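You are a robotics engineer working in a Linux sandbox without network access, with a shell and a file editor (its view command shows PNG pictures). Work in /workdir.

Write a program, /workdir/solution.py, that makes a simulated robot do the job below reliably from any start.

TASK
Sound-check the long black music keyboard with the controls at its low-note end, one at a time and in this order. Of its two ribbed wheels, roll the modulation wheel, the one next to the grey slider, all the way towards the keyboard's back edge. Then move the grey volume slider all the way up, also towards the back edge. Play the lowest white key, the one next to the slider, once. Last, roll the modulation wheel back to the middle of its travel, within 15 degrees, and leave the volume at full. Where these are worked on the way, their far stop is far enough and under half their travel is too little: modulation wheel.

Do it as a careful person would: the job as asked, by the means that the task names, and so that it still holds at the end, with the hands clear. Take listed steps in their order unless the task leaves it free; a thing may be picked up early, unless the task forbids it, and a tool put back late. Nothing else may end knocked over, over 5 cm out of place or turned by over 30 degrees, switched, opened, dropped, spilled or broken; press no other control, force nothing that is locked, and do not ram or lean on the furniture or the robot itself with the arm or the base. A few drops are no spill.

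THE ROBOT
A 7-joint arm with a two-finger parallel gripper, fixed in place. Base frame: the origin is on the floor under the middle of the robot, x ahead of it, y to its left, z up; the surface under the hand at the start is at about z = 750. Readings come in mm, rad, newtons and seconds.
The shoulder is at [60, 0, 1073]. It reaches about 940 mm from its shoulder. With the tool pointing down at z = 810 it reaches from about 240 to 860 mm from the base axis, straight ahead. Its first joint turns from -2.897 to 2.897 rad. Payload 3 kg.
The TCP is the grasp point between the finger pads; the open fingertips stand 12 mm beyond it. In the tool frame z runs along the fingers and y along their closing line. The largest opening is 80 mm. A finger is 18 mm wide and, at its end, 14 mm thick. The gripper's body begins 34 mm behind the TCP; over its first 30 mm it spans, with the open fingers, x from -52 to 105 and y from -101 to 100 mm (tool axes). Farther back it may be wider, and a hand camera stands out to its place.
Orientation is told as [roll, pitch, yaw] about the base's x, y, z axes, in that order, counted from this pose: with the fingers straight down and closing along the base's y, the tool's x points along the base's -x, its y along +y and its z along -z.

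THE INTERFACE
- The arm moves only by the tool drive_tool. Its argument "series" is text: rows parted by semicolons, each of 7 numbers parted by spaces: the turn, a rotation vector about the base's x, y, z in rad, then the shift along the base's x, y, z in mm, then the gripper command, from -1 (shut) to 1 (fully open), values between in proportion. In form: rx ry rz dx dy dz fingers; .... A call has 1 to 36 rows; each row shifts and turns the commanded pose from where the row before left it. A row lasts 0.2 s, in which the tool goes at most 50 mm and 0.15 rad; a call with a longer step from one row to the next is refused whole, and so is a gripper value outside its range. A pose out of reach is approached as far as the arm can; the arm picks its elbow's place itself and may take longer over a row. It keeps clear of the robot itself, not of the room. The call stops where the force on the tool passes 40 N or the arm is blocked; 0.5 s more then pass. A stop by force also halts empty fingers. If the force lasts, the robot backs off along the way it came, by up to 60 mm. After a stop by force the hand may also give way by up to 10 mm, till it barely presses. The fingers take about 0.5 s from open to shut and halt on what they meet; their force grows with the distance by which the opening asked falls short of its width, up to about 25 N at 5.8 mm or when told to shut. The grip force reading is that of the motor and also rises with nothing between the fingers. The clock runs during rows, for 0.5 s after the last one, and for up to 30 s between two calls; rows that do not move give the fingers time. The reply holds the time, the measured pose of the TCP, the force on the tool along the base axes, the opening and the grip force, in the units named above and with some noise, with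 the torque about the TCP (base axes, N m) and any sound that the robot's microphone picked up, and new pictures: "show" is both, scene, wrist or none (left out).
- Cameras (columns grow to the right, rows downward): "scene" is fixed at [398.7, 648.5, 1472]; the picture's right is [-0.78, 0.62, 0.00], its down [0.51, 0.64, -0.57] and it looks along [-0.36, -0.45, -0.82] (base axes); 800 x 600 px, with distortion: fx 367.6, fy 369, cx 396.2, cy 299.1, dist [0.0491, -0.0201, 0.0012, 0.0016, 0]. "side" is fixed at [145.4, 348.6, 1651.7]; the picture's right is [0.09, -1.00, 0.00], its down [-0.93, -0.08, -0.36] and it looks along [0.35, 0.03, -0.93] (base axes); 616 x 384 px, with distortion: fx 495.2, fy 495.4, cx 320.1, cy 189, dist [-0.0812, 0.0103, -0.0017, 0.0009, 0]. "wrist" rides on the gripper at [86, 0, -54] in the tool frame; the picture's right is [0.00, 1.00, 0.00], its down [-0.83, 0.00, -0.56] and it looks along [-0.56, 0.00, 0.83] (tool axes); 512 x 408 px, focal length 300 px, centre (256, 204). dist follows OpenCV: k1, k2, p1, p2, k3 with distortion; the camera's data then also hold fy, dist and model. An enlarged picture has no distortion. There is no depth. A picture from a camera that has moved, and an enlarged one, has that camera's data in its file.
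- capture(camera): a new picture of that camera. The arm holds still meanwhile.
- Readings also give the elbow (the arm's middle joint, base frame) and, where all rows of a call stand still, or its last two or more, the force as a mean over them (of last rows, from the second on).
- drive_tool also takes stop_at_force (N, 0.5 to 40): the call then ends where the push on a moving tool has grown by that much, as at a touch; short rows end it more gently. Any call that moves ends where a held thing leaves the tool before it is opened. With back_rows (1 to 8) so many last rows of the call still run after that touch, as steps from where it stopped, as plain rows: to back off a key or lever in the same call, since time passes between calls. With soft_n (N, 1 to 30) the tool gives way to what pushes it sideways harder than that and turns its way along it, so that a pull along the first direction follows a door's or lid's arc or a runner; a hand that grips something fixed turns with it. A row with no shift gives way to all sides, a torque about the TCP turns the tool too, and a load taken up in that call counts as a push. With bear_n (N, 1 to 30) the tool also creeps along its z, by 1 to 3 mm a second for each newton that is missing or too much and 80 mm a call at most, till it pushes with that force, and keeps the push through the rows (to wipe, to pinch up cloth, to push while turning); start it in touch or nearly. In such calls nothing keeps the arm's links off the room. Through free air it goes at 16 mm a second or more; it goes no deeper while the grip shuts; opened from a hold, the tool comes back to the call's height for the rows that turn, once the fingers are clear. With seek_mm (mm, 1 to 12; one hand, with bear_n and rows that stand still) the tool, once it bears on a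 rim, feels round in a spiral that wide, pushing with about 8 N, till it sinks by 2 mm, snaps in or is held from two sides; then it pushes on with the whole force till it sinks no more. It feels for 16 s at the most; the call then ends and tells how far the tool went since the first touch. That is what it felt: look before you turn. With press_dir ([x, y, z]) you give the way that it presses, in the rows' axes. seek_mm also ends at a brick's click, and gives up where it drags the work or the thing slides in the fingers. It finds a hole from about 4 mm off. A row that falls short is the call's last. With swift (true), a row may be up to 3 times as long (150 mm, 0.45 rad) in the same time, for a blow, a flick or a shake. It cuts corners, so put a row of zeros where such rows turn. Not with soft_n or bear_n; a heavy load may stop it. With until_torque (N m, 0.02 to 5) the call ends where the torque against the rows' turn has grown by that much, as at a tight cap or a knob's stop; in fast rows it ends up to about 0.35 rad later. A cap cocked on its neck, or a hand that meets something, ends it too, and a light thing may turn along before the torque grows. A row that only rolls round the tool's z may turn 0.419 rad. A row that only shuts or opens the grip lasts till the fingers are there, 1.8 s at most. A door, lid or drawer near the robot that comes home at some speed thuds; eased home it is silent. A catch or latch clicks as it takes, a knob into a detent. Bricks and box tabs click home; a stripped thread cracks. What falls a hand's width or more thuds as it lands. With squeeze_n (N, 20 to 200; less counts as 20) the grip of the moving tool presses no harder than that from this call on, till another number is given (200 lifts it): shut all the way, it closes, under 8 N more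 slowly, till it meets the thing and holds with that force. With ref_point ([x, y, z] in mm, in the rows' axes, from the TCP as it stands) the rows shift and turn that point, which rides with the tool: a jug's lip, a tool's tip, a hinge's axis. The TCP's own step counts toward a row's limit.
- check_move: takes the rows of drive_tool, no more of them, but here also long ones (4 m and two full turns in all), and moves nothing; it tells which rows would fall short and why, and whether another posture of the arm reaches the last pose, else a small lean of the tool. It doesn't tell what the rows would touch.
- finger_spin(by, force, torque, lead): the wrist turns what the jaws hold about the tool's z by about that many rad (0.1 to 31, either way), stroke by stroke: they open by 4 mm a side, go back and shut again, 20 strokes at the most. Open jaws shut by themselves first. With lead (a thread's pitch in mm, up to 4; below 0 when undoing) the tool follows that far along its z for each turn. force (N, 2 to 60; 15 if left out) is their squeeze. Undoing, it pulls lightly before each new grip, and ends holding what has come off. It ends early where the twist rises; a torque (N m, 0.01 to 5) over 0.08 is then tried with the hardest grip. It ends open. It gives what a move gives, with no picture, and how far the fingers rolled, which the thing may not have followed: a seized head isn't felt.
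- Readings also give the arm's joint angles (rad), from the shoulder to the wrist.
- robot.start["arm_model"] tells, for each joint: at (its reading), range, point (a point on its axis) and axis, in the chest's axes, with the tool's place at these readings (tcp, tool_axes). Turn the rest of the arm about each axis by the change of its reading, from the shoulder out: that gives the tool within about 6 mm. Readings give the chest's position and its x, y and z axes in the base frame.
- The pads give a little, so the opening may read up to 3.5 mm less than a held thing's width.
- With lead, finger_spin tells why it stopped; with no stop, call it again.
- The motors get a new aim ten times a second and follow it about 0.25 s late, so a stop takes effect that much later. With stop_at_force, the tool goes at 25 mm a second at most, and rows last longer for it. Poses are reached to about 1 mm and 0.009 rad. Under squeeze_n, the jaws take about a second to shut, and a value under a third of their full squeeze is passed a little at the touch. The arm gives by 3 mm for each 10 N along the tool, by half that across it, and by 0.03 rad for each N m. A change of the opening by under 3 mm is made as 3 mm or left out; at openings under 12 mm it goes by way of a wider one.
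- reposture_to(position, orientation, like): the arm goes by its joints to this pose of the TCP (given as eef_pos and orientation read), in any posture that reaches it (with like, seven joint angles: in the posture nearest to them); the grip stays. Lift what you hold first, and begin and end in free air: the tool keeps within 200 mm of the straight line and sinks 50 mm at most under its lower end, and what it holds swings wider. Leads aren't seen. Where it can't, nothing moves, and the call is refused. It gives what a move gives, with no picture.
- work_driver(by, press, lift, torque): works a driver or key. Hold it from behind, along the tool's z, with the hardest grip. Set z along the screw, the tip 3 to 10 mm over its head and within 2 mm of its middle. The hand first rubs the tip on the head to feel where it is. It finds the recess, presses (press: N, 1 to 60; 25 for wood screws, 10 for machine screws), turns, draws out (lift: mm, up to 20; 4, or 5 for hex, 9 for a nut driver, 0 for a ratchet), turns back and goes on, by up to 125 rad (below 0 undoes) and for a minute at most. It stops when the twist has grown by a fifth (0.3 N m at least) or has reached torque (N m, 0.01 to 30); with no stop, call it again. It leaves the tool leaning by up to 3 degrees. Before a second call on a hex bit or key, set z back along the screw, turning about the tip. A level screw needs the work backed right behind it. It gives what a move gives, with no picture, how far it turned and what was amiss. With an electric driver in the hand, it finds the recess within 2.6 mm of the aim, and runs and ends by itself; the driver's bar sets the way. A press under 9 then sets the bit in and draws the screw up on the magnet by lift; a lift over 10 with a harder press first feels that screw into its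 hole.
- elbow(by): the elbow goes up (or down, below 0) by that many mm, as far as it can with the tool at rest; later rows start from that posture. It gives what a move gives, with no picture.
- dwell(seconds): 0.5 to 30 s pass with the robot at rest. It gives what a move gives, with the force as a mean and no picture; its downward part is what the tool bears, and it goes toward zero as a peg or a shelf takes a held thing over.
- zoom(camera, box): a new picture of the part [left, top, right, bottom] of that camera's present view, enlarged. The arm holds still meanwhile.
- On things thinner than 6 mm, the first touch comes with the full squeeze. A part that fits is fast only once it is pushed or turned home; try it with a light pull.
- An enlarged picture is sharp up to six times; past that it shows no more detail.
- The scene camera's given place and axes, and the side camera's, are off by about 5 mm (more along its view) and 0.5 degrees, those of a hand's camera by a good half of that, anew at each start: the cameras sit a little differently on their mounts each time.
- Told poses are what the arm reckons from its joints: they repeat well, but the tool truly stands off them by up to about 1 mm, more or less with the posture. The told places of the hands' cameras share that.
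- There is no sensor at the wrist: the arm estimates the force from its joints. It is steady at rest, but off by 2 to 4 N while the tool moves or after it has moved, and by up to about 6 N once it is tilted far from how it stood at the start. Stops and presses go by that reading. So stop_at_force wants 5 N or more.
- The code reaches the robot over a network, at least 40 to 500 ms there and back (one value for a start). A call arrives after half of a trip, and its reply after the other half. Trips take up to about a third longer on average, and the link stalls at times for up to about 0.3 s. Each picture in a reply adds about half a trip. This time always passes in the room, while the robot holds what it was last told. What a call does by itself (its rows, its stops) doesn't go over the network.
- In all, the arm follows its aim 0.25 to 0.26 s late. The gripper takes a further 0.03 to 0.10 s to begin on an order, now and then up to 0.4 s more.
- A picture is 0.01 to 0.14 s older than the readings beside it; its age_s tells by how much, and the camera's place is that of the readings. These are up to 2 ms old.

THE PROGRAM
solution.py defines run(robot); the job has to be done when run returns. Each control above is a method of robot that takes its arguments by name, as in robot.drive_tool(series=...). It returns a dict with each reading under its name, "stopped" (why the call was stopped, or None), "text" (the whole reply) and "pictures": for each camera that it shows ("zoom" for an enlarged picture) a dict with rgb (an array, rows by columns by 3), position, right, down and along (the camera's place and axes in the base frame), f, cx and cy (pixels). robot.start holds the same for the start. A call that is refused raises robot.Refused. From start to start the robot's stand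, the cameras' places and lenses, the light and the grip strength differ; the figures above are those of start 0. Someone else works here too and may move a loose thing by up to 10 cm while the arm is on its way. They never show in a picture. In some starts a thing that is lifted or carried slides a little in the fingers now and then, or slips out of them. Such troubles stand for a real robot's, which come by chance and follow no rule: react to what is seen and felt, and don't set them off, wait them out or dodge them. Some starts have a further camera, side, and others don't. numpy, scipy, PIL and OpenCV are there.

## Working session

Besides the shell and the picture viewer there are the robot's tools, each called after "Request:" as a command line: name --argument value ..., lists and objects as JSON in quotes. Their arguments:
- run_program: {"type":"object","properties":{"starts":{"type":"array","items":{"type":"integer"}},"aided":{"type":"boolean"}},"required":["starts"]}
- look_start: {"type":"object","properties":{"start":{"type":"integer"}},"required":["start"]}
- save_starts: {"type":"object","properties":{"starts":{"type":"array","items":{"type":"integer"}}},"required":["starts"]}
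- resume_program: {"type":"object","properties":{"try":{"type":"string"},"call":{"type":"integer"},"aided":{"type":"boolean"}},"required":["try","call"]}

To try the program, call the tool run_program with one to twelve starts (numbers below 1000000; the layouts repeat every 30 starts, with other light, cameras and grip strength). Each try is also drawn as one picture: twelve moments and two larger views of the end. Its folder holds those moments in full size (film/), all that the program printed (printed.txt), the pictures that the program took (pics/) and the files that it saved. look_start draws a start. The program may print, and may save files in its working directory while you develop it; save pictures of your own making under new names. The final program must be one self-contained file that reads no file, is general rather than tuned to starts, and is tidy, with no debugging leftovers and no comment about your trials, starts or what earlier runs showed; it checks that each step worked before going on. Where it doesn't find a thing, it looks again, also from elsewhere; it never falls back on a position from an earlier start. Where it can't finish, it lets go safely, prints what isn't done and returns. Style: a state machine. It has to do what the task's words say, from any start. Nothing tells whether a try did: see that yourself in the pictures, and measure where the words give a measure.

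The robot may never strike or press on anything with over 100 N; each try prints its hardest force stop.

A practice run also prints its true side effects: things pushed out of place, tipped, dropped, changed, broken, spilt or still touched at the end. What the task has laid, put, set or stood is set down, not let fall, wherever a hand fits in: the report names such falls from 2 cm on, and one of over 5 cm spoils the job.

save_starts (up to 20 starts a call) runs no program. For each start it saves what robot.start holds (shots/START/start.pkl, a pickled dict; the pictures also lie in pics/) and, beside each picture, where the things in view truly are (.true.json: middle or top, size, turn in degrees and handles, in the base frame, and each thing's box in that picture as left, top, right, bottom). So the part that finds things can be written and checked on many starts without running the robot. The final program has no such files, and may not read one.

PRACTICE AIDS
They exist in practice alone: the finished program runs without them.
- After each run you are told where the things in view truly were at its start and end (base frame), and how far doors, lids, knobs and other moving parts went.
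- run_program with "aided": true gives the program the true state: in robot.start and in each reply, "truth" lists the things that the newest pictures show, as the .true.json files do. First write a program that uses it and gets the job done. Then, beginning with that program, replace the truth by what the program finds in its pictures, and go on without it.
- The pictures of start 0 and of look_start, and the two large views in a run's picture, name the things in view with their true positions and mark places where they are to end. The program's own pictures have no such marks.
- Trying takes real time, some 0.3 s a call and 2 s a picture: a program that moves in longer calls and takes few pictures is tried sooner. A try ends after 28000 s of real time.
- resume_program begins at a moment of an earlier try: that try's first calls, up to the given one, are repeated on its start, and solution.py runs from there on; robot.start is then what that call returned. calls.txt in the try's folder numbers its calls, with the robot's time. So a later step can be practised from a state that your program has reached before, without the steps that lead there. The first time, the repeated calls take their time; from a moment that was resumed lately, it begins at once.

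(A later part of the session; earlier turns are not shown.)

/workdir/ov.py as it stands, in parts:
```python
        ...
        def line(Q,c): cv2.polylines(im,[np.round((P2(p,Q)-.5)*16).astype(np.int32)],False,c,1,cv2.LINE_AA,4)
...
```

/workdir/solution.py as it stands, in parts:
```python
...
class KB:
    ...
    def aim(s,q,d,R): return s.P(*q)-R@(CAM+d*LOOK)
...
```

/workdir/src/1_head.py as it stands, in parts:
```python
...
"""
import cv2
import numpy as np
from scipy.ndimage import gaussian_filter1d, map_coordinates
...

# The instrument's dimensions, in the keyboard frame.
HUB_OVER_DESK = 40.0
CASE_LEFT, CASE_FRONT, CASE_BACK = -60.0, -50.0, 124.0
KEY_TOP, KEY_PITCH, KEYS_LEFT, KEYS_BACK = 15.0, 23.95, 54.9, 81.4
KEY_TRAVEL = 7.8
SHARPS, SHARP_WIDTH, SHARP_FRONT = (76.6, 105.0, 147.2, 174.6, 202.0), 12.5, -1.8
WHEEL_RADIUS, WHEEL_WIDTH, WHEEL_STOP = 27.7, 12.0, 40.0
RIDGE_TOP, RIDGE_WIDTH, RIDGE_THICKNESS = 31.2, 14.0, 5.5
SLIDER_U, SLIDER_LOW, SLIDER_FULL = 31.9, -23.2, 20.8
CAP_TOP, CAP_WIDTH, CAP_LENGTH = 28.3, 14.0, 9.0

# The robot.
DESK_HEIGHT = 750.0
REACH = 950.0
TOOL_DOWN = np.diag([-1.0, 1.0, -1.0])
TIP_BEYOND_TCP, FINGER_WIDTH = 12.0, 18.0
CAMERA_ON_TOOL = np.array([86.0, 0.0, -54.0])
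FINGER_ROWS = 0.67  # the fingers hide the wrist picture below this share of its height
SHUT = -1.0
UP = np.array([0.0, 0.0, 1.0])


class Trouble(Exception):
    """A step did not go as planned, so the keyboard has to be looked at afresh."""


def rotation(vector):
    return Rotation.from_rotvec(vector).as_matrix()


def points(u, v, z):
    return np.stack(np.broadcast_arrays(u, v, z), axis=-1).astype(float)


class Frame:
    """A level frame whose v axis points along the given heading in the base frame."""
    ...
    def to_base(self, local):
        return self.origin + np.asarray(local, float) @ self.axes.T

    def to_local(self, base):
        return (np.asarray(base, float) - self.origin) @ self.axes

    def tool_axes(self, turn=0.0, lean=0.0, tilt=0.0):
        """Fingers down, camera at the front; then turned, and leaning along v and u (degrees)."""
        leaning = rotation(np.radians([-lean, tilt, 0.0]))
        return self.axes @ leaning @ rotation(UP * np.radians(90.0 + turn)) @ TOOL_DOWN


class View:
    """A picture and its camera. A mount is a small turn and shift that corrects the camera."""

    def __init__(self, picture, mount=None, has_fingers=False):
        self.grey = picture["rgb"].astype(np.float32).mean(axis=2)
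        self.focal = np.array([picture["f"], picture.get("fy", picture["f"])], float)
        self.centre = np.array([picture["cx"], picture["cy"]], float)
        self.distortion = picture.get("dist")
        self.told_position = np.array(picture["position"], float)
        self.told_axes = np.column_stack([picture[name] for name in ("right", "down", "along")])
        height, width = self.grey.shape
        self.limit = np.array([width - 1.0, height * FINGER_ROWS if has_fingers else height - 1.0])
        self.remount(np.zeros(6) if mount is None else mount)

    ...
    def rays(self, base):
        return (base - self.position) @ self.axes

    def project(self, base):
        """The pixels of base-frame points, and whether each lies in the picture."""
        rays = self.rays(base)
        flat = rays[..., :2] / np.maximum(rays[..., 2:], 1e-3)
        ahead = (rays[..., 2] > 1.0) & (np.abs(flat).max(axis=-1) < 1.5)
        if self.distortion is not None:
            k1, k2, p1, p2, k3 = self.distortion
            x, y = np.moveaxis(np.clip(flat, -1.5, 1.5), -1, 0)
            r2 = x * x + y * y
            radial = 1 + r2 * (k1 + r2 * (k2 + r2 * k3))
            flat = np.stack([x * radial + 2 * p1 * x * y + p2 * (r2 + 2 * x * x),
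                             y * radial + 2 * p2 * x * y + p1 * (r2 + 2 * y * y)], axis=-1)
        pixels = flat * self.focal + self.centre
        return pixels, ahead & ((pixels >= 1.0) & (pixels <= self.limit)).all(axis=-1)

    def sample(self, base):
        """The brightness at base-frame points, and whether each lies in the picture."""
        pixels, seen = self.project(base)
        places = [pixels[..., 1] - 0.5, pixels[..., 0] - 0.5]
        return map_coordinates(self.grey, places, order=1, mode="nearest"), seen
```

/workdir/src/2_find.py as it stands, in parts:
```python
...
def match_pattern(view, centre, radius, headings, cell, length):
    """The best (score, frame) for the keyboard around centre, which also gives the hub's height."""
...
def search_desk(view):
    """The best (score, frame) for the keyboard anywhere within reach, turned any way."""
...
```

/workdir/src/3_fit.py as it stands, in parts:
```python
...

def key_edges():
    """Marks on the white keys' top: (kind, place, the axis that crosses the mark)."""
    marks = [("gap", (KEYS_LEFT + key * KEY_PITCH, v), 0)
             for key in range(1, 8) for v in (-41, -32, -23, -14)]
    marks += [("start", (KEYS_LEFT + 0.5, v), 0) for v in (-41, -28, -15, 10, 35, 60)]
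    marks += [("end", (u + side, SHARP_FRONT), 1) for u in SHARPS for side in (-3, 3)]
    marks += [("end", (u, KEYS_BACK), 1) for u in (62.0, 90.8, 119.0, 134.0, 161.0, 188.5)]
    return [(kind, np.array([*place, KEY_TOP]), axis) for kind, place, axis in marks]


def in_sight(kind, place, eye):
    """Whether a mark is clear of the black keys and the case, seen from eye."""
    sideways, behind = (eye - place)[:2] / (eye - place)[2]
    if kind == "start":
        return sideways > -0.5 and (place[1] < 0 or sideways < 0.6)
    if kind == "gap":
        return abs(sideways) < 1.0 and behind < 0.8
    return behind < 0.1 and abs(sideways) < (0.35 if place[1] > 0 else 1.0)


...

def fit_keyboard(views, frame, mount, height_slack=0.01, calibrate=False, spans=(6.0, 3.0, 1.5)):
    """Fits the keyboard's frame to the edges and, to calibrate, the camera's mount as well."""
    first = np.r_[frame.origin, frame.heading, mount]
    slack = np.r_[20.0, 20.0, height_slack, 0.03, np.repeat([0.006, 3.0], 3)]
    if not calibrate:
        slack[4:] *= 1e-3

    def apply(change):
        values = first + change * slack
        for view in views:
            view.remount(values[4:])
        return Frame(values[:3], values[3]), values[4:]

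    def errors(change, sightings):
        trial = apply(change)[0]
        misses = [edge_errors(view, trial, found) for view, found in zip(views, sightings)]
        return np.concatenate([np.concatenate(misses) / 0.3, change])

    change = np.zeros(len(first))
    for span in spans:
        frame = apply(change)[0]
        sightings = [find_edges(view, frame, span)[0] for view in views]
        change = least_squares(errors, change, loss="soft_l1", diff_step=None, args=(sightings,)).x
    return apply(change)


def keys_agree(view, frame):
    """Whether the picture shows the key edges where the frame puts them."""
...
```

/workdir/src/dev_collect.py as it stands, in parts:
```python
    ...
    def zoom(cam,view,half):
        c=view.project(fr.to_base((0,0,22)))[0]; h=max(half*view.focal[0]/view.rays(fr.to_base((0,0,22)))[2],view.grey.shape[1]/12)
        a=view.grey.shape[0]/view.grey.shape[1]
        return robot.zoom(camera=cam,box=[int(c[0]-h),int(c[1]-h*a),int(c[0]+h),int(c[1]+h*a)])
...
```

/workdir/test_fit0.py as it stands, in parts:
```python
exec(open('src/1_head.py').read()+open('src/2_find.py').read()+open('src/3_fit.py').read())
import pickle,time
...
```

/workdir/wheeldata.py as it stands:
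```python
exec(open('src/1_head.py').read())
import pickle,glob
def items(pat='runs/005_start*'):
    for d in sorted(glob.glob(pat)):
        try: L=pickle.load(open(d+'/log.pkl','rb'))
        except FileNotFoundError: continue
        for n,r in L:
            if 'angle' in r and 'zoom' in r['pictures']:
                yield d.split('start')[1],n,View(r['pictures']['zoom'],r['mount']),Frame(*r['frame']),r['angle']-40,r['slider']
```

```bash
cd /workdir; python3 - <<'E'
import re
h=open('src/1_head.py').read()
h=h.replace('''import cv2
import numpy''','''from collections import Counter
from enum import Enum, auto

import cv2
import numpy''')
h=h[:h.index("# The instrument's")]+'''# The instrument's dimensions, in the keyboard frame.
HUB_OVER_DESK = 40.0
CASE_LEFT, CASE_FRONT, CASE_BACK = -60.0, -50.0, 124.0
CASE_TOP, CASE_SLOPE = 17.7, 0.077
KEY_TOP, KEY_PITCH, KEYS_LEFT, KEYS_BACK, KEY_TRAVEL = 15.0, 23.95, 54.9, 81.4, 8.4
SHARPS, SHARP_WIDTH, SHARP_FRONT = (76.6, 105.0, 147.2, 174.6, 202.0), 12.5, -1.8
WHEEL_RADIUS, WHEEL_STOP = 27.7, 40.0
RIDGE_TOP, RIDGE_HALF_ANGLE = 31.2, 6.0
SLIDER_U, SLIDER_LOW, SLIDER_FULL = 31.9, -23.2, 20.8
CAP_TOP, CAP_LENGTH = 28.3, 9.0

# The robot.
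DESK_HEIGHT, REACH = 750.0, 950.0
TOOL_DOWN = np.diag([-1.0, 1.0, -1.0])
TIP_BEYOND_TCP, FINGER_WIDTH = 12.0, 18.0
CAMERA_ON_TOOL = np.array([86.0, 0.0, -54.0])
SHUT = -1.0
UP = np.array([0.0, 0.0, 1.0])

# How the job is done.
TOUCH_FORCE, GUARD_FORCE = 5.0, 12.0
HOVER_HEIGHT = 70.0
MIDDLE_TOLERANCE = 7.0
MATCH_ON_DESK, MATCH_NEARBY = 0.72, 0.55
OVERVIEW = (50.0, -90.0, 270.0)
CALIBRATION_VIEWS = (((90, -20, 180), {"lean": 20}), ((90, -130, 170), {"lean": -15}),
                     ((170, -20, 190), {"turn": 90}), ((70, -60, 150), {}),
                     ((60, -40, 190), {"turn": -60}))
CONTROL_VIEWS = (((-120, 0, 200), {"turn": -90}), ((-165, 0, 180), {"turn": -90}),
                 ((-110, 0, 260), {"turn": -75}), ((-125, 0, 160), {"turn": -105}))
SEARCH_BEARINGS = (45, 15, 75, -15, -45, 30, 60, 0)


'''+h[h.index('class Trouble'):]
h=h.replace('''        return self.axes @ leaning @ rotation(UP * np.radians(90.0 + turn)) @ TOOL_DOWN
''','''        return self.axes @ leaning @ rotation(UP * np.radians(90.0 + turn)) @ TOOL_DOWN

    def camera_pose(self, eye, **angles):
        """The tool's pose that puts the wrist camera at eye."""
        axes = self.tool_axes(**angles)
        return self.to_base(eye) - axes @ CAMERA_ON_TOOL, axes
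''')
h=h.replace('''def tool_axes(self, turn=0.0, lean=0.0, tilt=0.0):
        """Fingers down, camera at the front; then turned, and leaning along v and u (degrees)."""
        leaning = rotation(np.radians([-lean, tilt, 0.0]))''','''def tool_axes(self, turn=0.0, lean=0.0):
        """Fingers down and camera at the front; then turned, and leaning backwards (degrees)."""
        leaning = rotation(np.radians([-lean, 0.0, 0.0]))''')
h=h.replace('''        height, width = self.grey.shape
        self.limit = np.array([width - 1.0, height * FINGER_ROWS if has_fingers else height - 1.0])
''','''        self.size = np.array(self.grey.shape[::-1], float)
        self.has_fingers = has_fingers
''')
h=h.replace('''        return pixels, ahead & ((pixels >= 1.0) & (pixels <= self.limit)).all(axis=-1)
''','''        seen = ahead & ((pixels >= 1.0) & (pixels <= self.size - 1.0)).all(axis=-1)
        if self.has_fingers:  # the shut fingers stand in a wedge at the picture's lower edge
            below = flat[..., 1] - 0.22
            seen &= (below < 0) | (np.abs(flat[..., 0]) > 0.22 + 0.7 * below)
        return pixels, seen
''')
open('src/1_head.py','w').write(h)
f=open('src/3_fit.py').read()
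f=f.replace('sideways > -0.5 and','sideways > -0.8 and').replace('spans=(6.0, 3.0, 1.5)','spans=(5.0, 2.5, 1.5)').replace(' diff_step=None,','')
open('src/3_fit.py','w').write(f)
E
cat > src/4_controls.py <<'E'
# ---- Reading the controls

WHEEL_ANGLES = np.arange(-WHEEL_STOP - 4.0, WHEEL_STOP + 4.1, 0.5)
SLIDER_PLACES = np.arange(SLIDER_LOW - 4.0, SLIDER_FULL + 4.1, 0.2)


def ridge_evidence(view, frame):
    """For each wheel angle, how much a bar across the rim differs from the rim on either side."""
    def bar(angles):
        turns = np.radians(angles[:, None, None] + np.linspace(-2.3, 2.3, 9))
        radius, across = RIDGE_TOP - 0.7, np.arange(-8.5, 8.6, 0.25)[:, None]
        places = points(across, radius * np.sin(turns), radius * np.cos(turns))
        grey = view.sample(frame.to_base(places))[0].mean(axis=2)
        return gaussian_filter1d(np.log(grey + 8.0), 1.5, axis=1)

    here, sides = bar(WHEEL_ANGLES), np.array([bar(WHEEL_ANGLES - 8.0), bar(WHEEL_ANGLES + 8.0)])
    return ((here - np.clip(here, sides.min(axis=0), sides.max(axis=0))) ** 2).mean(axis=1)


def cap_evidence(view, frame):
    """For each place on the slider's track, how much brighter a cap there is than its sides."""
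    def brightness(start, end):
        along = SLIDER_PLACES[:, None, None] + np.linspace(start, end, 24)
        places = points(SLIDER_U + np.linspace(-4, 4, 17)[:, None], along, CAP_TOP)
        return np.log(view.sample(frame.to_base(places))[0] + 8.0).mean(axis=(1, 2))

    half = CAP_LENGTH / 2
    sides = np.maximum(brightness(-half - 3, -half), brightness(half, half + 3))
    return np.maximum(brightness(-half, half) - sides, 0.0)


def clear_peak(places, evidence, width, least):
    """The place of the evidence's peak, or None if it is weak or has a rival."""
    best = np.argmax(evidence)
    rival = evidence[np.abs(places - places[best]) > width].max()
    return float(places[best]) if evidence[best] > max(least, rival / 0.6) else None


E
cat > src/5_arm.py <<'E'
# ---- The arm

class Arm:
    """Drives the tool through absolute poses (position, axes), with the fingers shut."""

    def __init__(self, robot):
        self.robot = robot
        self.reading = robot.start
        self.aim = self.pose
        self.clicks = 0

    @property
    def pose(self):
        turn = Rotation.from_euler("xyz", self.reading["orientation"]).as_matrix()
        return np.array(self.reading["eef_pos"], float), turn @ TOOL_DOWN

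    def drive(self, poses, stride, **options):
        """Goes straight from pose to pose, stride mm a row at most. Returns why it was stopped."""
        rows = []
        for position, axes in poses:
            shift = position - self.aim[0]
            turn = Rotation.from_matrix(axes @ self.aim[1].T).as_rotvec()
            count = int(max(np.linalg.norm(shift) / stride, np.linalg.norm(turn) / 0.12)) + 1
            rows += [np.r_[turn / count, shift / count, SHUT]] * count
            self.aim = position, axes
        rows.append(np.r_[np.zeros(6), SHUT])
        for first in range(0, len(rows), 36):
            series = "; ".join(" ".join(f"{x:.5f}" for x in row) for row in rows[first:first + 36])
            try:
                self.reading = self.robot.drive_tool(series=series, **options)
            except self.robot.Refused as refusal:
                self.aim = self.pose
                raise Trouble(f"a move was refused ({refusal})") from refusal
            self.clicks += sum(line.count("click") for line in self.reading["text"].splitlines()
                               if line.startswith("heard"))
            if self.reading["stopped"]:
                self.aim = self.pose
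                return self.reading["stopped"]
        return None

    def follow(self, poses, stride, **options):
        """A move on which nothing should be in the way."""
        stopped = self.drive(poses, stride, **options)
        if stopped:
            raise Trouble(f"something was in the way ({stopped})")

    def work(self, poses, stride):
        """A slow move near or on a control; any firm push ends it."""
        self.follow(poses, stride, stop_at_force=GUARD_FORCE)

    def feel(self, poses):
        """Creeps along the poses up to a light touch. Returns whether there was one."""
        return self.drive(poses, 0.45, stop_at_force=TOUCH_FORCE) is not None

    def move(self, pose, tolerance=6.0, **options):
        """Goes to a pose in free air and makes sure that the tool has arrived."""
        for _ in range(3):
            self.follow([pose], 40.0, **options)
            if np.linalg.norm(self.pose[0] - pose[0]) <= tolerance:
                return
            self.aim = self.pose
        raise Trouble("the arm does not reach its place")

    def rise(self, height, sidestep=(0.0, 0.0, 0.0)):
        """Lets go, with a small sidestep if one is given, and goes straight up to a height."""
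        position, axes = self.aim
        position = position + sidestep
        if position[2] < height:
            self.follow([(position, axes), (np.r_[position[:2], height], axes)], 12.0)


E
cat > src/6_job.py <<'E'
# ---- The job

class State(Enum):
    SEARCH = auto()
    CALIBRATE = auto()
    INSPECT = auto()
    ROLL_TO_STOP = auto()
    RAISE_VOLUME = auto()
    PLAY_KEY = auto()
    ROLL_TO_MIDDLE = auto()
    RECOVER = auto()
    DONE = auto()
    GIVE_UP = auto()


class SoundCheck:
    """Each state is a method that returns the next state; INSPECT checks each step's result."""

    def __init__(self, robot):
        self.robot = robot
        self.arm = Arm(robot)
        self.visits = Counter()
        self.frame = None
        self.mount = None
        self.felt_height = 0.0  # by how much the fingertips find the case higher than the camera
        self.wheel = None
        self.slider = None
        self.wheel_at_stop = False
        self.volume_full = False
        self.key_played = False
        self.wheel_in_middle = False

    def run(self):
        handlers = {State.SEARCH: (self.search, len(SEARCH_BEARINGS) + 1),
                    State.CALIBRATE: (self.calibrate, 6),
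                    State.INSPECT: (self.inspect, 30),
                    State.ROLL_TO_STOP: (self.roll_to_stop, 5),
                    State.RAISE_VOLUME: (self.raise_volume, 5),
                    State.PLAY_KEY: (self.play_key, 5),
                    State.ROLL_TO_MIDDLE: (self.roll_to_middle, 6),
                    State.RECOVER: (self.recover, 15)}
        state = State.SEARCH
        while state not in (State.DONE, State.GIVE_UP):
            handler, most_visits = handlers[state]
            self.visits[state] += 1
            try:
                state = handler() if self.visits[state] <= most_visits else State.GIVE_UP
            except (Trouble, self.robot.Refused) as trouble:
                print(f"{state.name}: {trouble}")
                state = State.RECOVER
        if state is State.DONE:
            print(f"Sound check done; the wheel is {self.wheel:+.0f} degrees off its middle.")
        else:
            self.give_up()

    # -- Looking

    def look(self, pose):
        self.arm.move(pose, show="wrist")
        return View(self.arm.reading["pictures"]["wrist"], self.mount, has_fingers=True)

    def enlarge(self, view, place, half_width):
        """An enlarged picture of a place on the keyboard that the wrist view shows."""
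        target = self.frame.to_base(place)
        half = view.size / view.size[0] * half_width * view.focal[0] / view.rays(target)[2]
        centre = np.clip(view.project(target)[0], half, view.size - half)
        box = [int(x) for x in (*(centre - half), *(centre + half))]
        return View(self.robot.zoom(camera="wrist", box=box)["pictures"]["zoom"], self.mount)

    def locate(self):
        """Finds the keyboard from above, also if it has been moved. Returns the view or None."""
        for _ in range(3):
            last = self.frame
            view = self.look(last.camera_pose(OVERVIEW))
            headings = last.heading + np.radians(np.arange(-30, 31, 2))
            score, frame = match_pattern(view, last.origin, 130.0, headings, 3, 220)
            if score < MATCH_NEARBY:
                return None
            slack = 10.0 if self.mount is None else 0.0
            self.frame = fit_keyboard([view], frame, self.mount, slack, spans=WIDE_SPANS)[0]
            if keys_agree(view, self.frame) and self.frame.distance(last) < 20.0:
                return view
        return None

    def read_controls(self):
        """The wheel's angle and the slider's place as seen from the side; None where unclear."""
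        ridge, cap = np.zeros(len(WHEEL_ANGLES)), np.zeros(len(SLIDER_PLACES))
        wheel = slider = None
        for eye, angles in CONTROL_VIEWS:
            view = self.look(self.frame.camera_pose(eye, **angles))
            if wheel is None:
                ridge += ridge_evidence(self.enlarge(view, (0, 0, 22), 45.0), self.frame)
                wheel = clear_peak(WHEEL_ANGLES, ridge, 8.0, 0.005)
            if slider is None:
                cap += cap_evidence(self.enlarge(view, (SLIDER_U, 0, CAP_TOP), 45.0), self.frame)
                slider = clear_peak(SLIDER_PLACES, cap, CAP_LENGTH, 0.25)
            if wheel is not None and slider is not None:
                break
        return wheel, slider

    # -- Fingertips

    def tip_pose(self, place, edge=0, **angles):
        """The pose that puts the fingertips' back edge (1), middle or front edge (-1) at place."""
        axes = self.frame.tool_axes(**angles)
        tip = np.array([-edge * FINGER_WIDTH / 2, 0.0, TIP_BEYOND_TCP])
        return self.frame.to_base(place) + UP * self.felt_height - axes @ tip, axes

    def tip_place(self, edge=0):
        position, axes = self.arm.pose
        tip = np.array([-edge * FINGER_WIDTH / 2, 0.0, TIP_BEYOND_TCP])
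        return self.frame.to_local(position + axes @ tip - UP * self.felt_height)

    def rim_pose(self, angle, way):
        """The leading fingertip edge just over the rim, leaning so that the rest stays clear."""
        progress = way * angle
        radius = WHEEL_RADIUS + np.interp(progress, (-46.0, -25.0), (2.3, 0.8))
        place = (0.0, radius * np.sin(np.radians(angle)), radius * np.cos(np.radians(angle)))
        return self.tip_pose(place, way, lean=way * np.clip(progress, 5.0, 22.0))

    def hover(self, u, v, edge=0, **angles):
        """Goes over a place, and checks from there that the keyboard is still where it was."""
        view = self.look(self.tip_pose((u, v, HOVER_HEIGHT), edge, **angles))
        frame = fit_keyboard([view], self.frame, self.mount)[0]
        if not keys_agree(view, frame) or frame.distance(self.frame) > 4.0:
            raise Trouble("the keyboard is not where it was")
        self.frame = frame
        self.arm.move(self.tip_pose((u, v, CAP_TOP + 12.0), edge, **angles), tolerance=1.0)

    def feel_for_stop(self, pose_at, position, expected, slack):
        """Creeps on until a touch within slack of the expected position, and returns that one."""
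        for _ in range(3):
            path = np.linspace(position(), expected + slack, 6)[1:]
            if not self.arm.feel([pose_at(step) for step in path]):
                raise Trouble("no stop was felt")
            if (position() - expected) / slack > -1.0:
                return position()
        raise Trouble("something resists before the stop")

    def lift(self, v_step=0.0):
        self.arm.rise(self.frame.origin[2] + HOVER_HEIGHT, self.frame.axes @ (0.0, v_step, 0.0))

    def carry_ridge(self, way, end):
        """Feels down to the case beside the wheel, then carries the ridge round to an angle."""
        v, lean = -way * WHEEL_RADIUS, way * 5.0
        surface = CASE_TOP + CASE_SLOPE * v

        def pose_at(z):
            return self.tip_pose((0.0, v, z), way, lean=lean)

        self.hover(0.0, v, way, lean=lean)
        self.arm.work([pose_at(surface + 5.0)], 4.0)
        touch = self.feel_for_stop(pose_at, lambda: self.tip_place(way)[2], surface, -3.5)
        self.felt_height += touch - surface
        self.wheel = None
        first, last = -way * (WHEEL_STOP + RIDGE_HALF_ANGLE), end - way * RIDGE_HALF_ANGLE
        angles = np.linspace(first, last, int(abs(last - first) / 4.0) + 2)
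        self.arm.work([pose_at(surface + 1.2)] + [self.rim_pose(a, way) for a in angles], 2.5)

    # -- States

    def search(self):
        """Looks over the desk; after the first time from a new place, with the wrist as well."""
        cameras = [name for name in self.robot.start["pictures"] if name != "wrist"]
        if self.visits[State.SEARCH] == 1:
            views = [View(self.robot.start["pictures"][name]) for name in cameras]
        else:
            bearing = np.radians(SEARCH_BEARINGS[self.visits[State.SEARCH] - 2])
            self.arm.rise(DESK_HEIGHT + 300.0)
            views = [self.look(Frame(UP * DESK_HEIGHT, bearing).camera_pose((0.0, 380.0, 440.0)))]
            views += [View(self.robot.capture(camera=name)["pictures"][name]) for name in cameras]
        score, frame = max((search_desk(view) for view in views), key=lambda match: match[0])
        if score < MATCH_ON_DESK:
            return State.SEARCH
        self.frame = frame
        return State.CALIBRATE if self.mount is None else State.INSPECT

    def calibrate(self):
        """Views from several sides tell the keyboard's place apart from the camera's own error."""
        views = [self.locate()]
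        if views[0] is None:
            return State.SEARCH
        views += [self.look(self.frame.camera_pose(eye, **angles))
                  for eye, angles in CALIBRATION_VIEWS]
        frame, mount = fit_keyboard(views, self.frame, None, 10.0, calibrate=True, spans=WIDE_SPANS)
        if not all(keys_agree(view, frame) for view in views):
            raise Trouble("the views of the keyboard disagree")
        self.frame, self.mount = frame, mount
        return State.INSPECT

    def inspect(self):
        """Reads the controls with the hand clear, and picks the first step that is still due."""
        if self.locate() is None:
            return State.SEARCH
        before = self.frame
        wheel, slider = self.read_controls()
        if self.locate() is None:
            return State.SEARCH
        if self.frame.distance(before) > 2.0:
            return State.INSPECT
        self.wheel = self.wheel if wheel is None else wheel
        self.slider = slider
        if wheel is not None and wheel < WHEEL_STOP - 6.0 and not self.key_played:
            self.wheel_at_stop = False
        if slider is not None and slider < SLIDER_FULL - 2.0:
            self.volume_full = False
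        self.wheel_in_middle = (self.key_played and self.wheel is not None
                                and abs(self.wheel) <= MIDDLE_TOLERANCE)
        return next((state for done, state, _ in self.steps() if not done), State.DONE)

    def roll_to_stop(self):
        def ridge_angle():
            _, v, z = self.tip_place(1)
            return np.degrees(np.arctan2(v, z)) + RIDGE_HALF_ANGLE

        self.carry_ridge(1, WHEEL_STOP - 6.0)
        self.feel_for_stop(lambda angle: self.rim_pose(angle - RIDGE_HALF_ANGLE, 1), ridge_angle,
                           WHEEL_STOP, 9.0)
        self.lift()
        self.wheel, self.wheel_at_stop = WHEEL_STOP, True
        return State.INSPECT

    def raise_volume(self):
        def pose_at(cap):
            return self.tip_pose((SLIDER_U, cap - CAP_LENGTH / 2, CAP_TOP - 5.0), 1)

        start = (SLIDER_LOW if self.slider is None else self.slider) - 6.0
        self.hover(SLIDER_U, start - CAP_LENGTH / 2, 1)
        self.arm.work([pose_at(start)], 4.0)
        self.arm.work([pose_at(SLIDER_FULL - 3.0)], 2.5)
        self.feel_for_stop(pose_at, lambda: self.tip_place(1)[1] + CAP_LENGTH / 2, SLIDER_FULL, 4.5)
        self.lift(-2.0)
        self.volume_full = True
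        return State.INSPECT

    def play_key(self):
        """Presses with the fingertips' narrow way across the key, a little away from the next."""
        u, v = KEYS_LEFT + KEY_PITCH / 2 - 0.8, -30.0

        def pose_at(depth):
            return self.tip_pose((u, v, KEY_TOP - depth), turn=90.0)

        def depth():
            return KEY_TOP - self.tip_place()[2]

        self.hover(u, v, turn=90.0)
        self.arm.move(pose_at(-6.0), tolerance=1.0, stop_at_force=GUARD_FORCE)
        clicks = self.arm.clicks
        try:
            self.arm.work([pose_at(KEY_TRAVEL - 3.0)], 1.5)
            self.arm.feel([pose_at(KEY_TRAVEL + 3.5)])
        finally:  # a key that has sounded, or has been most of the way down, is never played again
            self.key_played = self.arm.clicks > clicks or depth() > 0.7 * KEY_TRAVEL
        self.lift()
        if not self.key_played:
            raise Trouble("the key did not go down")
        return State.INSPECT

    def roll_to_middle(self):
        way = 1 if self.wheel is not None and self.wheel < 0 else -1
        self.carry_ridge(way, 0.0)
        self.lift(-2.0 * way)
        self.wheel = 0.0
        return State.INSPECT

    def recover(self):
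        self.lift_clear()
        if self.frame is None:
            return State.SEARCH
        return State.CALIBRATE if self.mount is None else State.INSPECT

    # -- Ending

    def steps(self):
        return ((self.wheel_at_stop, State.ROLL_TO_STOP, "roll the modulation wheel to its stop"),
                (self.volume_full, State.RAISE_VOLUME, "move the volume slider to full"),
                (self.key_played, State.PLAY_KEY, "play the lowest white key"),
                (self.wheel_in_middle, State.ROLL_TO_MIDDLE, "roll the wheel to its middle"))

    def lift_clear(self):
        self.arm.aim = self.arm.pose
        self.arm.rise(DESK_HEIGHT + 220.0)

    def give_up(self):
        try:
            self.lift_clear()
        except Trouble as trouble:
            print(f"The hand could not be lifted clear: {trouble}")
        print("Not done: " + "; ".join(text for done, _, text in self.steps() if not done))


def run(robot):
    SoundCheck(robot).run()
E
python3 - <<'E'
f=open('/workdir/src/3_fit.py').read()
a=f.index('def fit_keyboard'); b=f.index('    def apply')
f=f[:a]+'''def fit_keyboard(views, frame, mount, height_slack=0.0, calibrate=False, spans=NARROW_SPANS):
    """Fits the keyboard's frame to the edges and, to calibrate, the camera's mount as well."""
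    first = np.r_[frame.origin, frame.heading, np.zeros(6) if mount is None else mount]
    slack = np.r_[20.0, 20.0, height_slack, 0.03, np.repeat([0.006, 3.0], 3) * calibrate]

'''+f[b:]
f=f.replace('''def key_edges():''','''WIDE_SPANS, NARROW_SPANS = (9.0, 5.0, 2.5, 1.5), (4.0, 2.0, 1.5)


def key_edges():''')
open('/workdir/src/3_fit.py','w').write(f)
h=open('/workdir/src/1_head.py').read()
h=h.replace('''    def tool_axes(''','''    def distance(self, other):
        """How far the controls would have to move to get from one frame to the other."""
        ends = points(np.array([0.0, KEYS_LEFT + KEY_PITCH]), 0.0, 0.0)
        return np.linalg.norm(self.to_base(ends) - other.to_base(ends), axis=1).max()

    def tool_axes(''')
open('/workdir/src/1_head.py','w').write(h)
E
cat > src/dev_log.py <<'E'


# ======== practice-only logging ========
import pickle
_LOG=[]
def _wrap(cls,name,fn):
    orig=getattr(cls,name)
    def w(self,*a,**k):
        r=orig(self,*a,**k); fn(self,r,*a,**k); return r
    setattr(cls,name,w)
_OUT=[]
def _say(s): _OUT.append(s)
_wrap(SoundCheck,'calibrate',lambda s,r:_say(f"cal {s.frame.origin.round(1)} {np.degrees(s.frame.heading):.2f} mount {None if s.mount is None else s.mount[3:].round(1)}"))
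_wrap(SoundCheck,'read_controls',lambda s,r:_say(f"read {r[0]} {r[1] and round(r[1],1)}"))
_wrap(SoundCheck,'feel_for_stop',lambda s,r,p,q,e,sl:_say(f"felt {r-e:+.1f}"))
_wrap(SoundCheck,'play_key',lambda s,r:_say(f"key clicks {s.arm.clicks}"))
_wrap(SoundCheck,'enlarge',lambda s,r,v,p,h:_LOG.append(('zoom',p,r.grey.astype(np.uint8),r.focal,r.centre,r.position,r.axes,s.frame.origin,s.frame.heading)))
_hover=SoundCheck.hover
def _h(s,*a,**k):
    f=s.frame; _hover(s,*a,**k); _say(f"hover {f.to_local(s.frame.origin)[:2].round(1)}")
SoundCheck.hover=_h
_wrap(Arm,'drive',lambda s,r,*a,**k:_LOG.append(('drive',r,{q:s.reading.get(q) for q in('t','eef_pos','orientation','force','elbow','joint angles')},s.aim)))
_wrap(SoundCheck,'look',lambda s,r,p:_LOG.append(('look',s.arm.reading['pictures']['wrist'],s.mount,None if s.frame is None else (s.frame.origin,s.frame.heading))))
_run=run
def run(robot):
    try: _run(robot)
    finally:
        print(' | '.join(_OUT)); pickle.dump(_LOG,open('log.pkl','wb'))
E
cat > build.sh <<'E'
#!/bin/sh
cd /workdir; cat src/[1-6]_*.py "$@" > solution.py; python3 -c "import ast;ast.parse(open('solution.py').read())"
E
chmod +x build.sh; ./build.sh src/dev_log.py
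cat > t.py <<'E'
from wheeldata import *
exec(open('src/4_controls.py').read())
for s,n,v,fr,a,sl in items():
    if n[-1]=='B':
        r=ridge_evidence(v,fr); c=cap_evidence(v,fr); w=clear_peak(WHEEL_ANGLES,r,8,.005); q=clear_peak(SLIDER_PLACES,c,9,.25)
        print(s,n,round(w-a,1),r.max().round(3),q and round(q-(SLIDER_LOW+sl),1),c.max().round(2),end=' ; ')
E
python3 t.py
```

```text
1 s0_B 2.0 0.058 -0.0 0.67 ; 1 s1_B 0.1 0.051 -0.2 0.64 ; 1 s2_B -0.6 0.066 -0.0 0.63 ; 1 s3_B -0.1 0.093 -0.1 0.6 ; 15 s0_B 3.0 0.069 0.6 0.63 ; 15 s1_B 1.5 0.067 0.4 0.62 ; 15 s2_B 1.3 0.074 0.4 0.62 ; 15 s3_B 2.2 0.099 1.0 0.58 ; 4 s0_B 3.0 0.074 0.6 0.67 ; 4 s1_B 2.1 0.076 0.8 0.68 ; 4 s2_B 0.5 0.082 0.2 0.68 ; 4 s3_B 1.4 0.118 0.7 0.61 ; 5 s0_B 2.5 0.05 0.2 0.66 ; 5 s1_B 1.3 0.051 0.4 0.67 ; 5 s2_B 0.0 0.049 0.2 0.68 ; 5 s3_B 1.6 0.08 0.3 0.64 ; 8 s0_B 2.5 0.061 0.4 0.66 ; 8 s1_B 1.6 0.092 0.6 0.66 ; 8 s2_B 0.8 0.061 0.4 0.65 ; 8 s3_B 1.8 0.086 0.4 0.6 ; 
```

Request:
run_program --starts '[9,1]'

```text
start 9: the program ran to its end; ended at 141 s after 59 calls; force stops 0; side effects: none; picture: runs/008_start9/film.png
truly, at the start (base frame, mm): modulation wheel middle [460.0, 467.0, 790.0], turned to -0.0 degrees (shut 0.0, open 80.0); volume slider middle [482.0, 444.0, 813.0], slid to 22.0 (shut 0.0, open 44.0); first octave c key middle [513.0, 428.0, 799.0], turned to -0.0 degrees (shut 0.0, open 3.0); first octave b key middle [619.0, 325.0, 799.0], turned to -0.0 degrees (shut 0.0, open 3.0); second octave c key middle [634.0, 312.0, 799.0], turned to -0.0 degrees (shut 0.0, open 3.0); second octave d key middle [654.0, 295.0, 799.0], turned to -0.0 degrees (shut 0.0, open 3.0); second octave e key middle [672.0, 276.0, 799.0], turned to -0.0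 degrees (shut 0.0, open 3.0); first octave a key middle [601.0, 343.0, 799.0], turned to -0.0 degrees (shut 0.0, open 3.0); second octave f key middle [685.0, 262.0, 799.0], turned to -0.0 degrees (shut 0.0, open 3.0); first octave g key middle [583.0, 361.0, 799.0], turned to -0.0 degrees (shut 0.0, open 3.0); second octave g key middle [704.0, 245.0, 799.0], turned to -0.0 degrees (shut 0.0, open 3.0); first octave f key middle [563.0, 378.0, 799.0], turned to -0.0 degrees (shut 0.0, open 3.0); second octave a key middle [723.0, 227.0, 799.0], turned to -0.0 degrees (shut 0.0, open 3.0); first octave e key middle [550.0, 392.0, 799.0], turned to -0.0 degrees (shut 0.0, open 3.0); second octave b key middle [740.0, 209.0, 799.0], turned to -0.0 degrees (shut 0.0, open 3.0); second octave c sharp key middle [665.0, 328.0, 804.0], turned to -0.0 degrees (shut 0.0, open 3.0)
truly, at the end (base frame, mm): modulation wheel middle [460.0, 467.0, 790.0], turned to 41.8 degrees (shut 0.0, open 80.0); volume slider middle [498.0, 460.0, 813.0], slid to 44.0 (shut 0.0, open 44.0); first octave c key middle [513.0, 428.0, 799.0], turned to -0.0 degrees (shut 0.0, open 3.0); first octave c sharp key middle [544.0, 444.0, 804.0], turned to -0.0 degrees (shut 0.0, open 3.0); midi keyboard power switch middle [525.0, 488.0, 808.0], turned to 10.0 degrees (shut -10.0, open 10.0); first octave d key middle [532.0, 411.0, 799.0], turned to -0.0 degrees (shut 0.0, open 3.0); first octave d sharp key middle [564.0, 424.0, 804.0], turned to -0.0 degrees (shut 0.0, open 3.0); octave up button middle [502.0, 511.0, 807.0], slid to -0.0 (shut 0.0, open 2.0); first octave e key middle [550.0, 392.0, 799.0], turned to -0.0 degrees (shut 0.0, open 3.0); first octave f key middle [563.0, 378.0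, 799.0], turned to -0.0 degrees (shut 0.0, open 3.0); octave down button middle [480.0, 531.0, 807.0], slid to -0.0 (shut 0.0, open 2.0); first octave f sharp key middle [595.0, 395.0, 804.0], turned to -0.0 degrees (shut 0.0, open 3.0); pitch wheel middle [438.0, 488.0, 790.0], turned to -0.0 degrees (shut -40.0, open 40.0); first octave g key middle [583.0, 361.0, 799.0], turned to -0.0 degrees (shut 0.0, open 3.0); first octave g sharp key middle [615.0, 376.0, 804.0], turned to -0.0 degrees (shut 0.0, open 3.0); first octave a key middle [601.0, 343.0, 799.0], turned to -0.0 degrees (shut 0.0, open 3.0)
truly, parts that move: modulation wheel turns from 0 (shut) to 80 (open) degrees: -0 at the start, -0 to 80 on the way, 41.8 at the end; volume slider slides from 0 (shut) to 44 (open) mm: 22 at the start, 22 to 44 on the way, 44 at the end; first octave c key turns from 0 (shut) to 3 (open) degrees: -0 at the start, -0 to 3.4 on the way, -0 at the end; first octave b key turns from 0 (shut) to 3 (open) degrees: -0 at the start, -0 to -0 on the way, -0 at the end; second octave c key turns from 0 (shut) to 3 (open) degrees: -0 at the start, -0 to -0 on the way, -0 at the end; second octave d key turns from 0 (shut) to 3 (open) degrees: -0 at the start, -0 to -0 on the way, -0 at the end; second octave e key turns from 0 (shut) to 3 (open) degrees: -0 at the start, -0 to -0 on the way, -0 at the end; first octave a key turns from 0 (shut) to 3 (open) degrees: -0 at the start, -0 to -0 on the way, -0 at the end
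Sound check done; the wheel is +2 degrees off its middle.
cal [461.3 467.2 789.4] 46.14 mount [-2.3 -2.  -1.6] | read -37.5 -0.6 | hover [-0.1  0.6] | felt +0.7 | felt -0.7 | read 41.0 -0.6 | hover [-0.4  0.4] | felt -0.7 | read 40.5 21.6 | hover [-0.4 -0.4] | key clicks 1 | read 40.0 21.2 | hover [-0.4  0.7] | felt -0.1 | read 2.5 21.0

start 1: the program ran to its end; ended at 130 s after 59 calls; force stops 0; side effects: none; picture: runs/008_start1/film.png
truly, at the start (base frame, mm): modulation wheel middle [531.0, 396.0, 790.0], turned to -0.0 degrees (shut 0.0, open 80.0); volume slider middle [553.0, 374.0, 813.0], slid to 22.0 (shut 0.0, open 44.0); first octave c key middle [583.0, 358.0, 799.0], turned to -0.0 degrees (shut 0.0, open 3.0); usb stick middle [346.0, 580.0, 754.0], turned 25.0 degrees; microphone receiver middle [423.0, 522.0, 754.0], turned 40.0 degrees; usb stick middle [365.0, 620.0, 754.0], turned 33.0 degrees; pitch wheel middle [509.0, 417.0, 790.0], turned to -0.0 degrees (shut -40.0, open 40.0); usb dock middle [297.0, 693.0, 764.0], turned -45.0 degrees; usb stick middle [412.0, 617.0, 754.0], turned 55.0 degrees
truly, at the end (base frame, mm): modulation wheel middle [531.0, 397.0, 790.0], turned to 41.0 degrees (shut 0.0, open 80.0); volume slider middle [568.0, 389.0, 813.0], slid to 44.0 (shut 0.0, open 44.0); first octave c key middle [583.0, 358.0, 799.0], turned to -0.0 degrees (shut 0.0, open 3.0); first octave c sharp key middle [614.0, 373.0, 804.0], turned to -0.0 degrees (shut 0.0, open 3.0); midi keyboard power switch middle [595.0, 418.0, 808.0], turned to 10.0 degrees (shut -10.0, open 10.0); first octave d key middle [603.0, 341.0, 799.0], turned to -0.0 degrees (shut 0.0, open 3.0); first octave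 d sharp key middle [635.0, 353.0, 804.0], turned to -0.0 degrees (shut 0.0, open 3.0); octave up button middle [572.0, 440.0, 807.0], slid to -0.0 (shut 0.0, open 2.0); first octave e key middle [621.0, 322.0, 799.0], turned to -0.0 degrees (shut 0.0, open 3.0); octave down button middle [551.0, 461.0, 807.0], slid to -0.0 (shut 0.0, open 2.0); first octave f key middle [634.0, 307.0, 799.0], turned to -0.0 degrees (shut 0.0, open 3.0); first octave f sharp key middle [665.0, 324.0, 804.0], turned to -0.0 degrees (shut 0.0, open 3.0); pitch wheel middle [509.0, 417.0, 790.0], turned to -0.0 degrees (shut -40.0, open 40.0); first octave g key middle [654.0, 291.0, 799.0], turned to -0.0 degrees (shut 0.0, open 3.0); first octave g sharp key middle [685.0, 305.0, 804.0], turned to -0.0 degrees (shut 0.0, open 3.0); first octave a key middle [672.0, 273.0, 799.0], turned to -0.0 degrees (shut 0.0, open 3.0)
truly, parts that move: modulation wheel turns from 0 (shut) to 80 (open) degrees: -0 at the start, -0 to 80 on the way, 41 at the end; volume slider slides from 0 (shut) to 44 (open) mm: 22 at the start, 22 to 44 on the way, 44 at the end; first octave c key turns from 0 (shut) to 3 (open) degrees: -0 at the start, -0 to 3.4 on the way, -0 at the end; pitch wheel turns from -40 (shut) to 40 (open) degrees: -0 at the start, -0 to -0 on the way, -0 at the end; first octave c sharp key turns from 0 (shut) to 3 (open) degrees: -0 at the start, -0 to -0 on the way, -0 at the end; midi keyboard power switch turns from -10 (shut) to 10 (open) degrees: 10 at the start, 10 to 10 on the way, 10 at the end; first octave d key turns from 0 (shut) to 3 (open) degrees: -0 at the start, -0 to -0 on the way, -0 at the end; first octave d sharp key turns from 0 (shut) to 3 (open) degrees: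 -0 at the start, -0 to -0 on the way, -0 at the end
Sound check done; the wheel is +2 degrees off its middle.
cal [531.6 395.9 789.4] 46.37 mount [-2.8 -2.1  7.4] | read -37.0 -0.6 | hover [-0.3  0.1] | felt +0.7 | felt -0.2 | read 40.5 -0.8 | hover [-0.8  0.1] | felt -0.5 | read 38.5 20.6 | hover [-0.1 -0.1] | key clicks 1 | read 39.5 21.2 | hover [-0.3  0.6] | felt -0.0 | read 2.5 21.6
```

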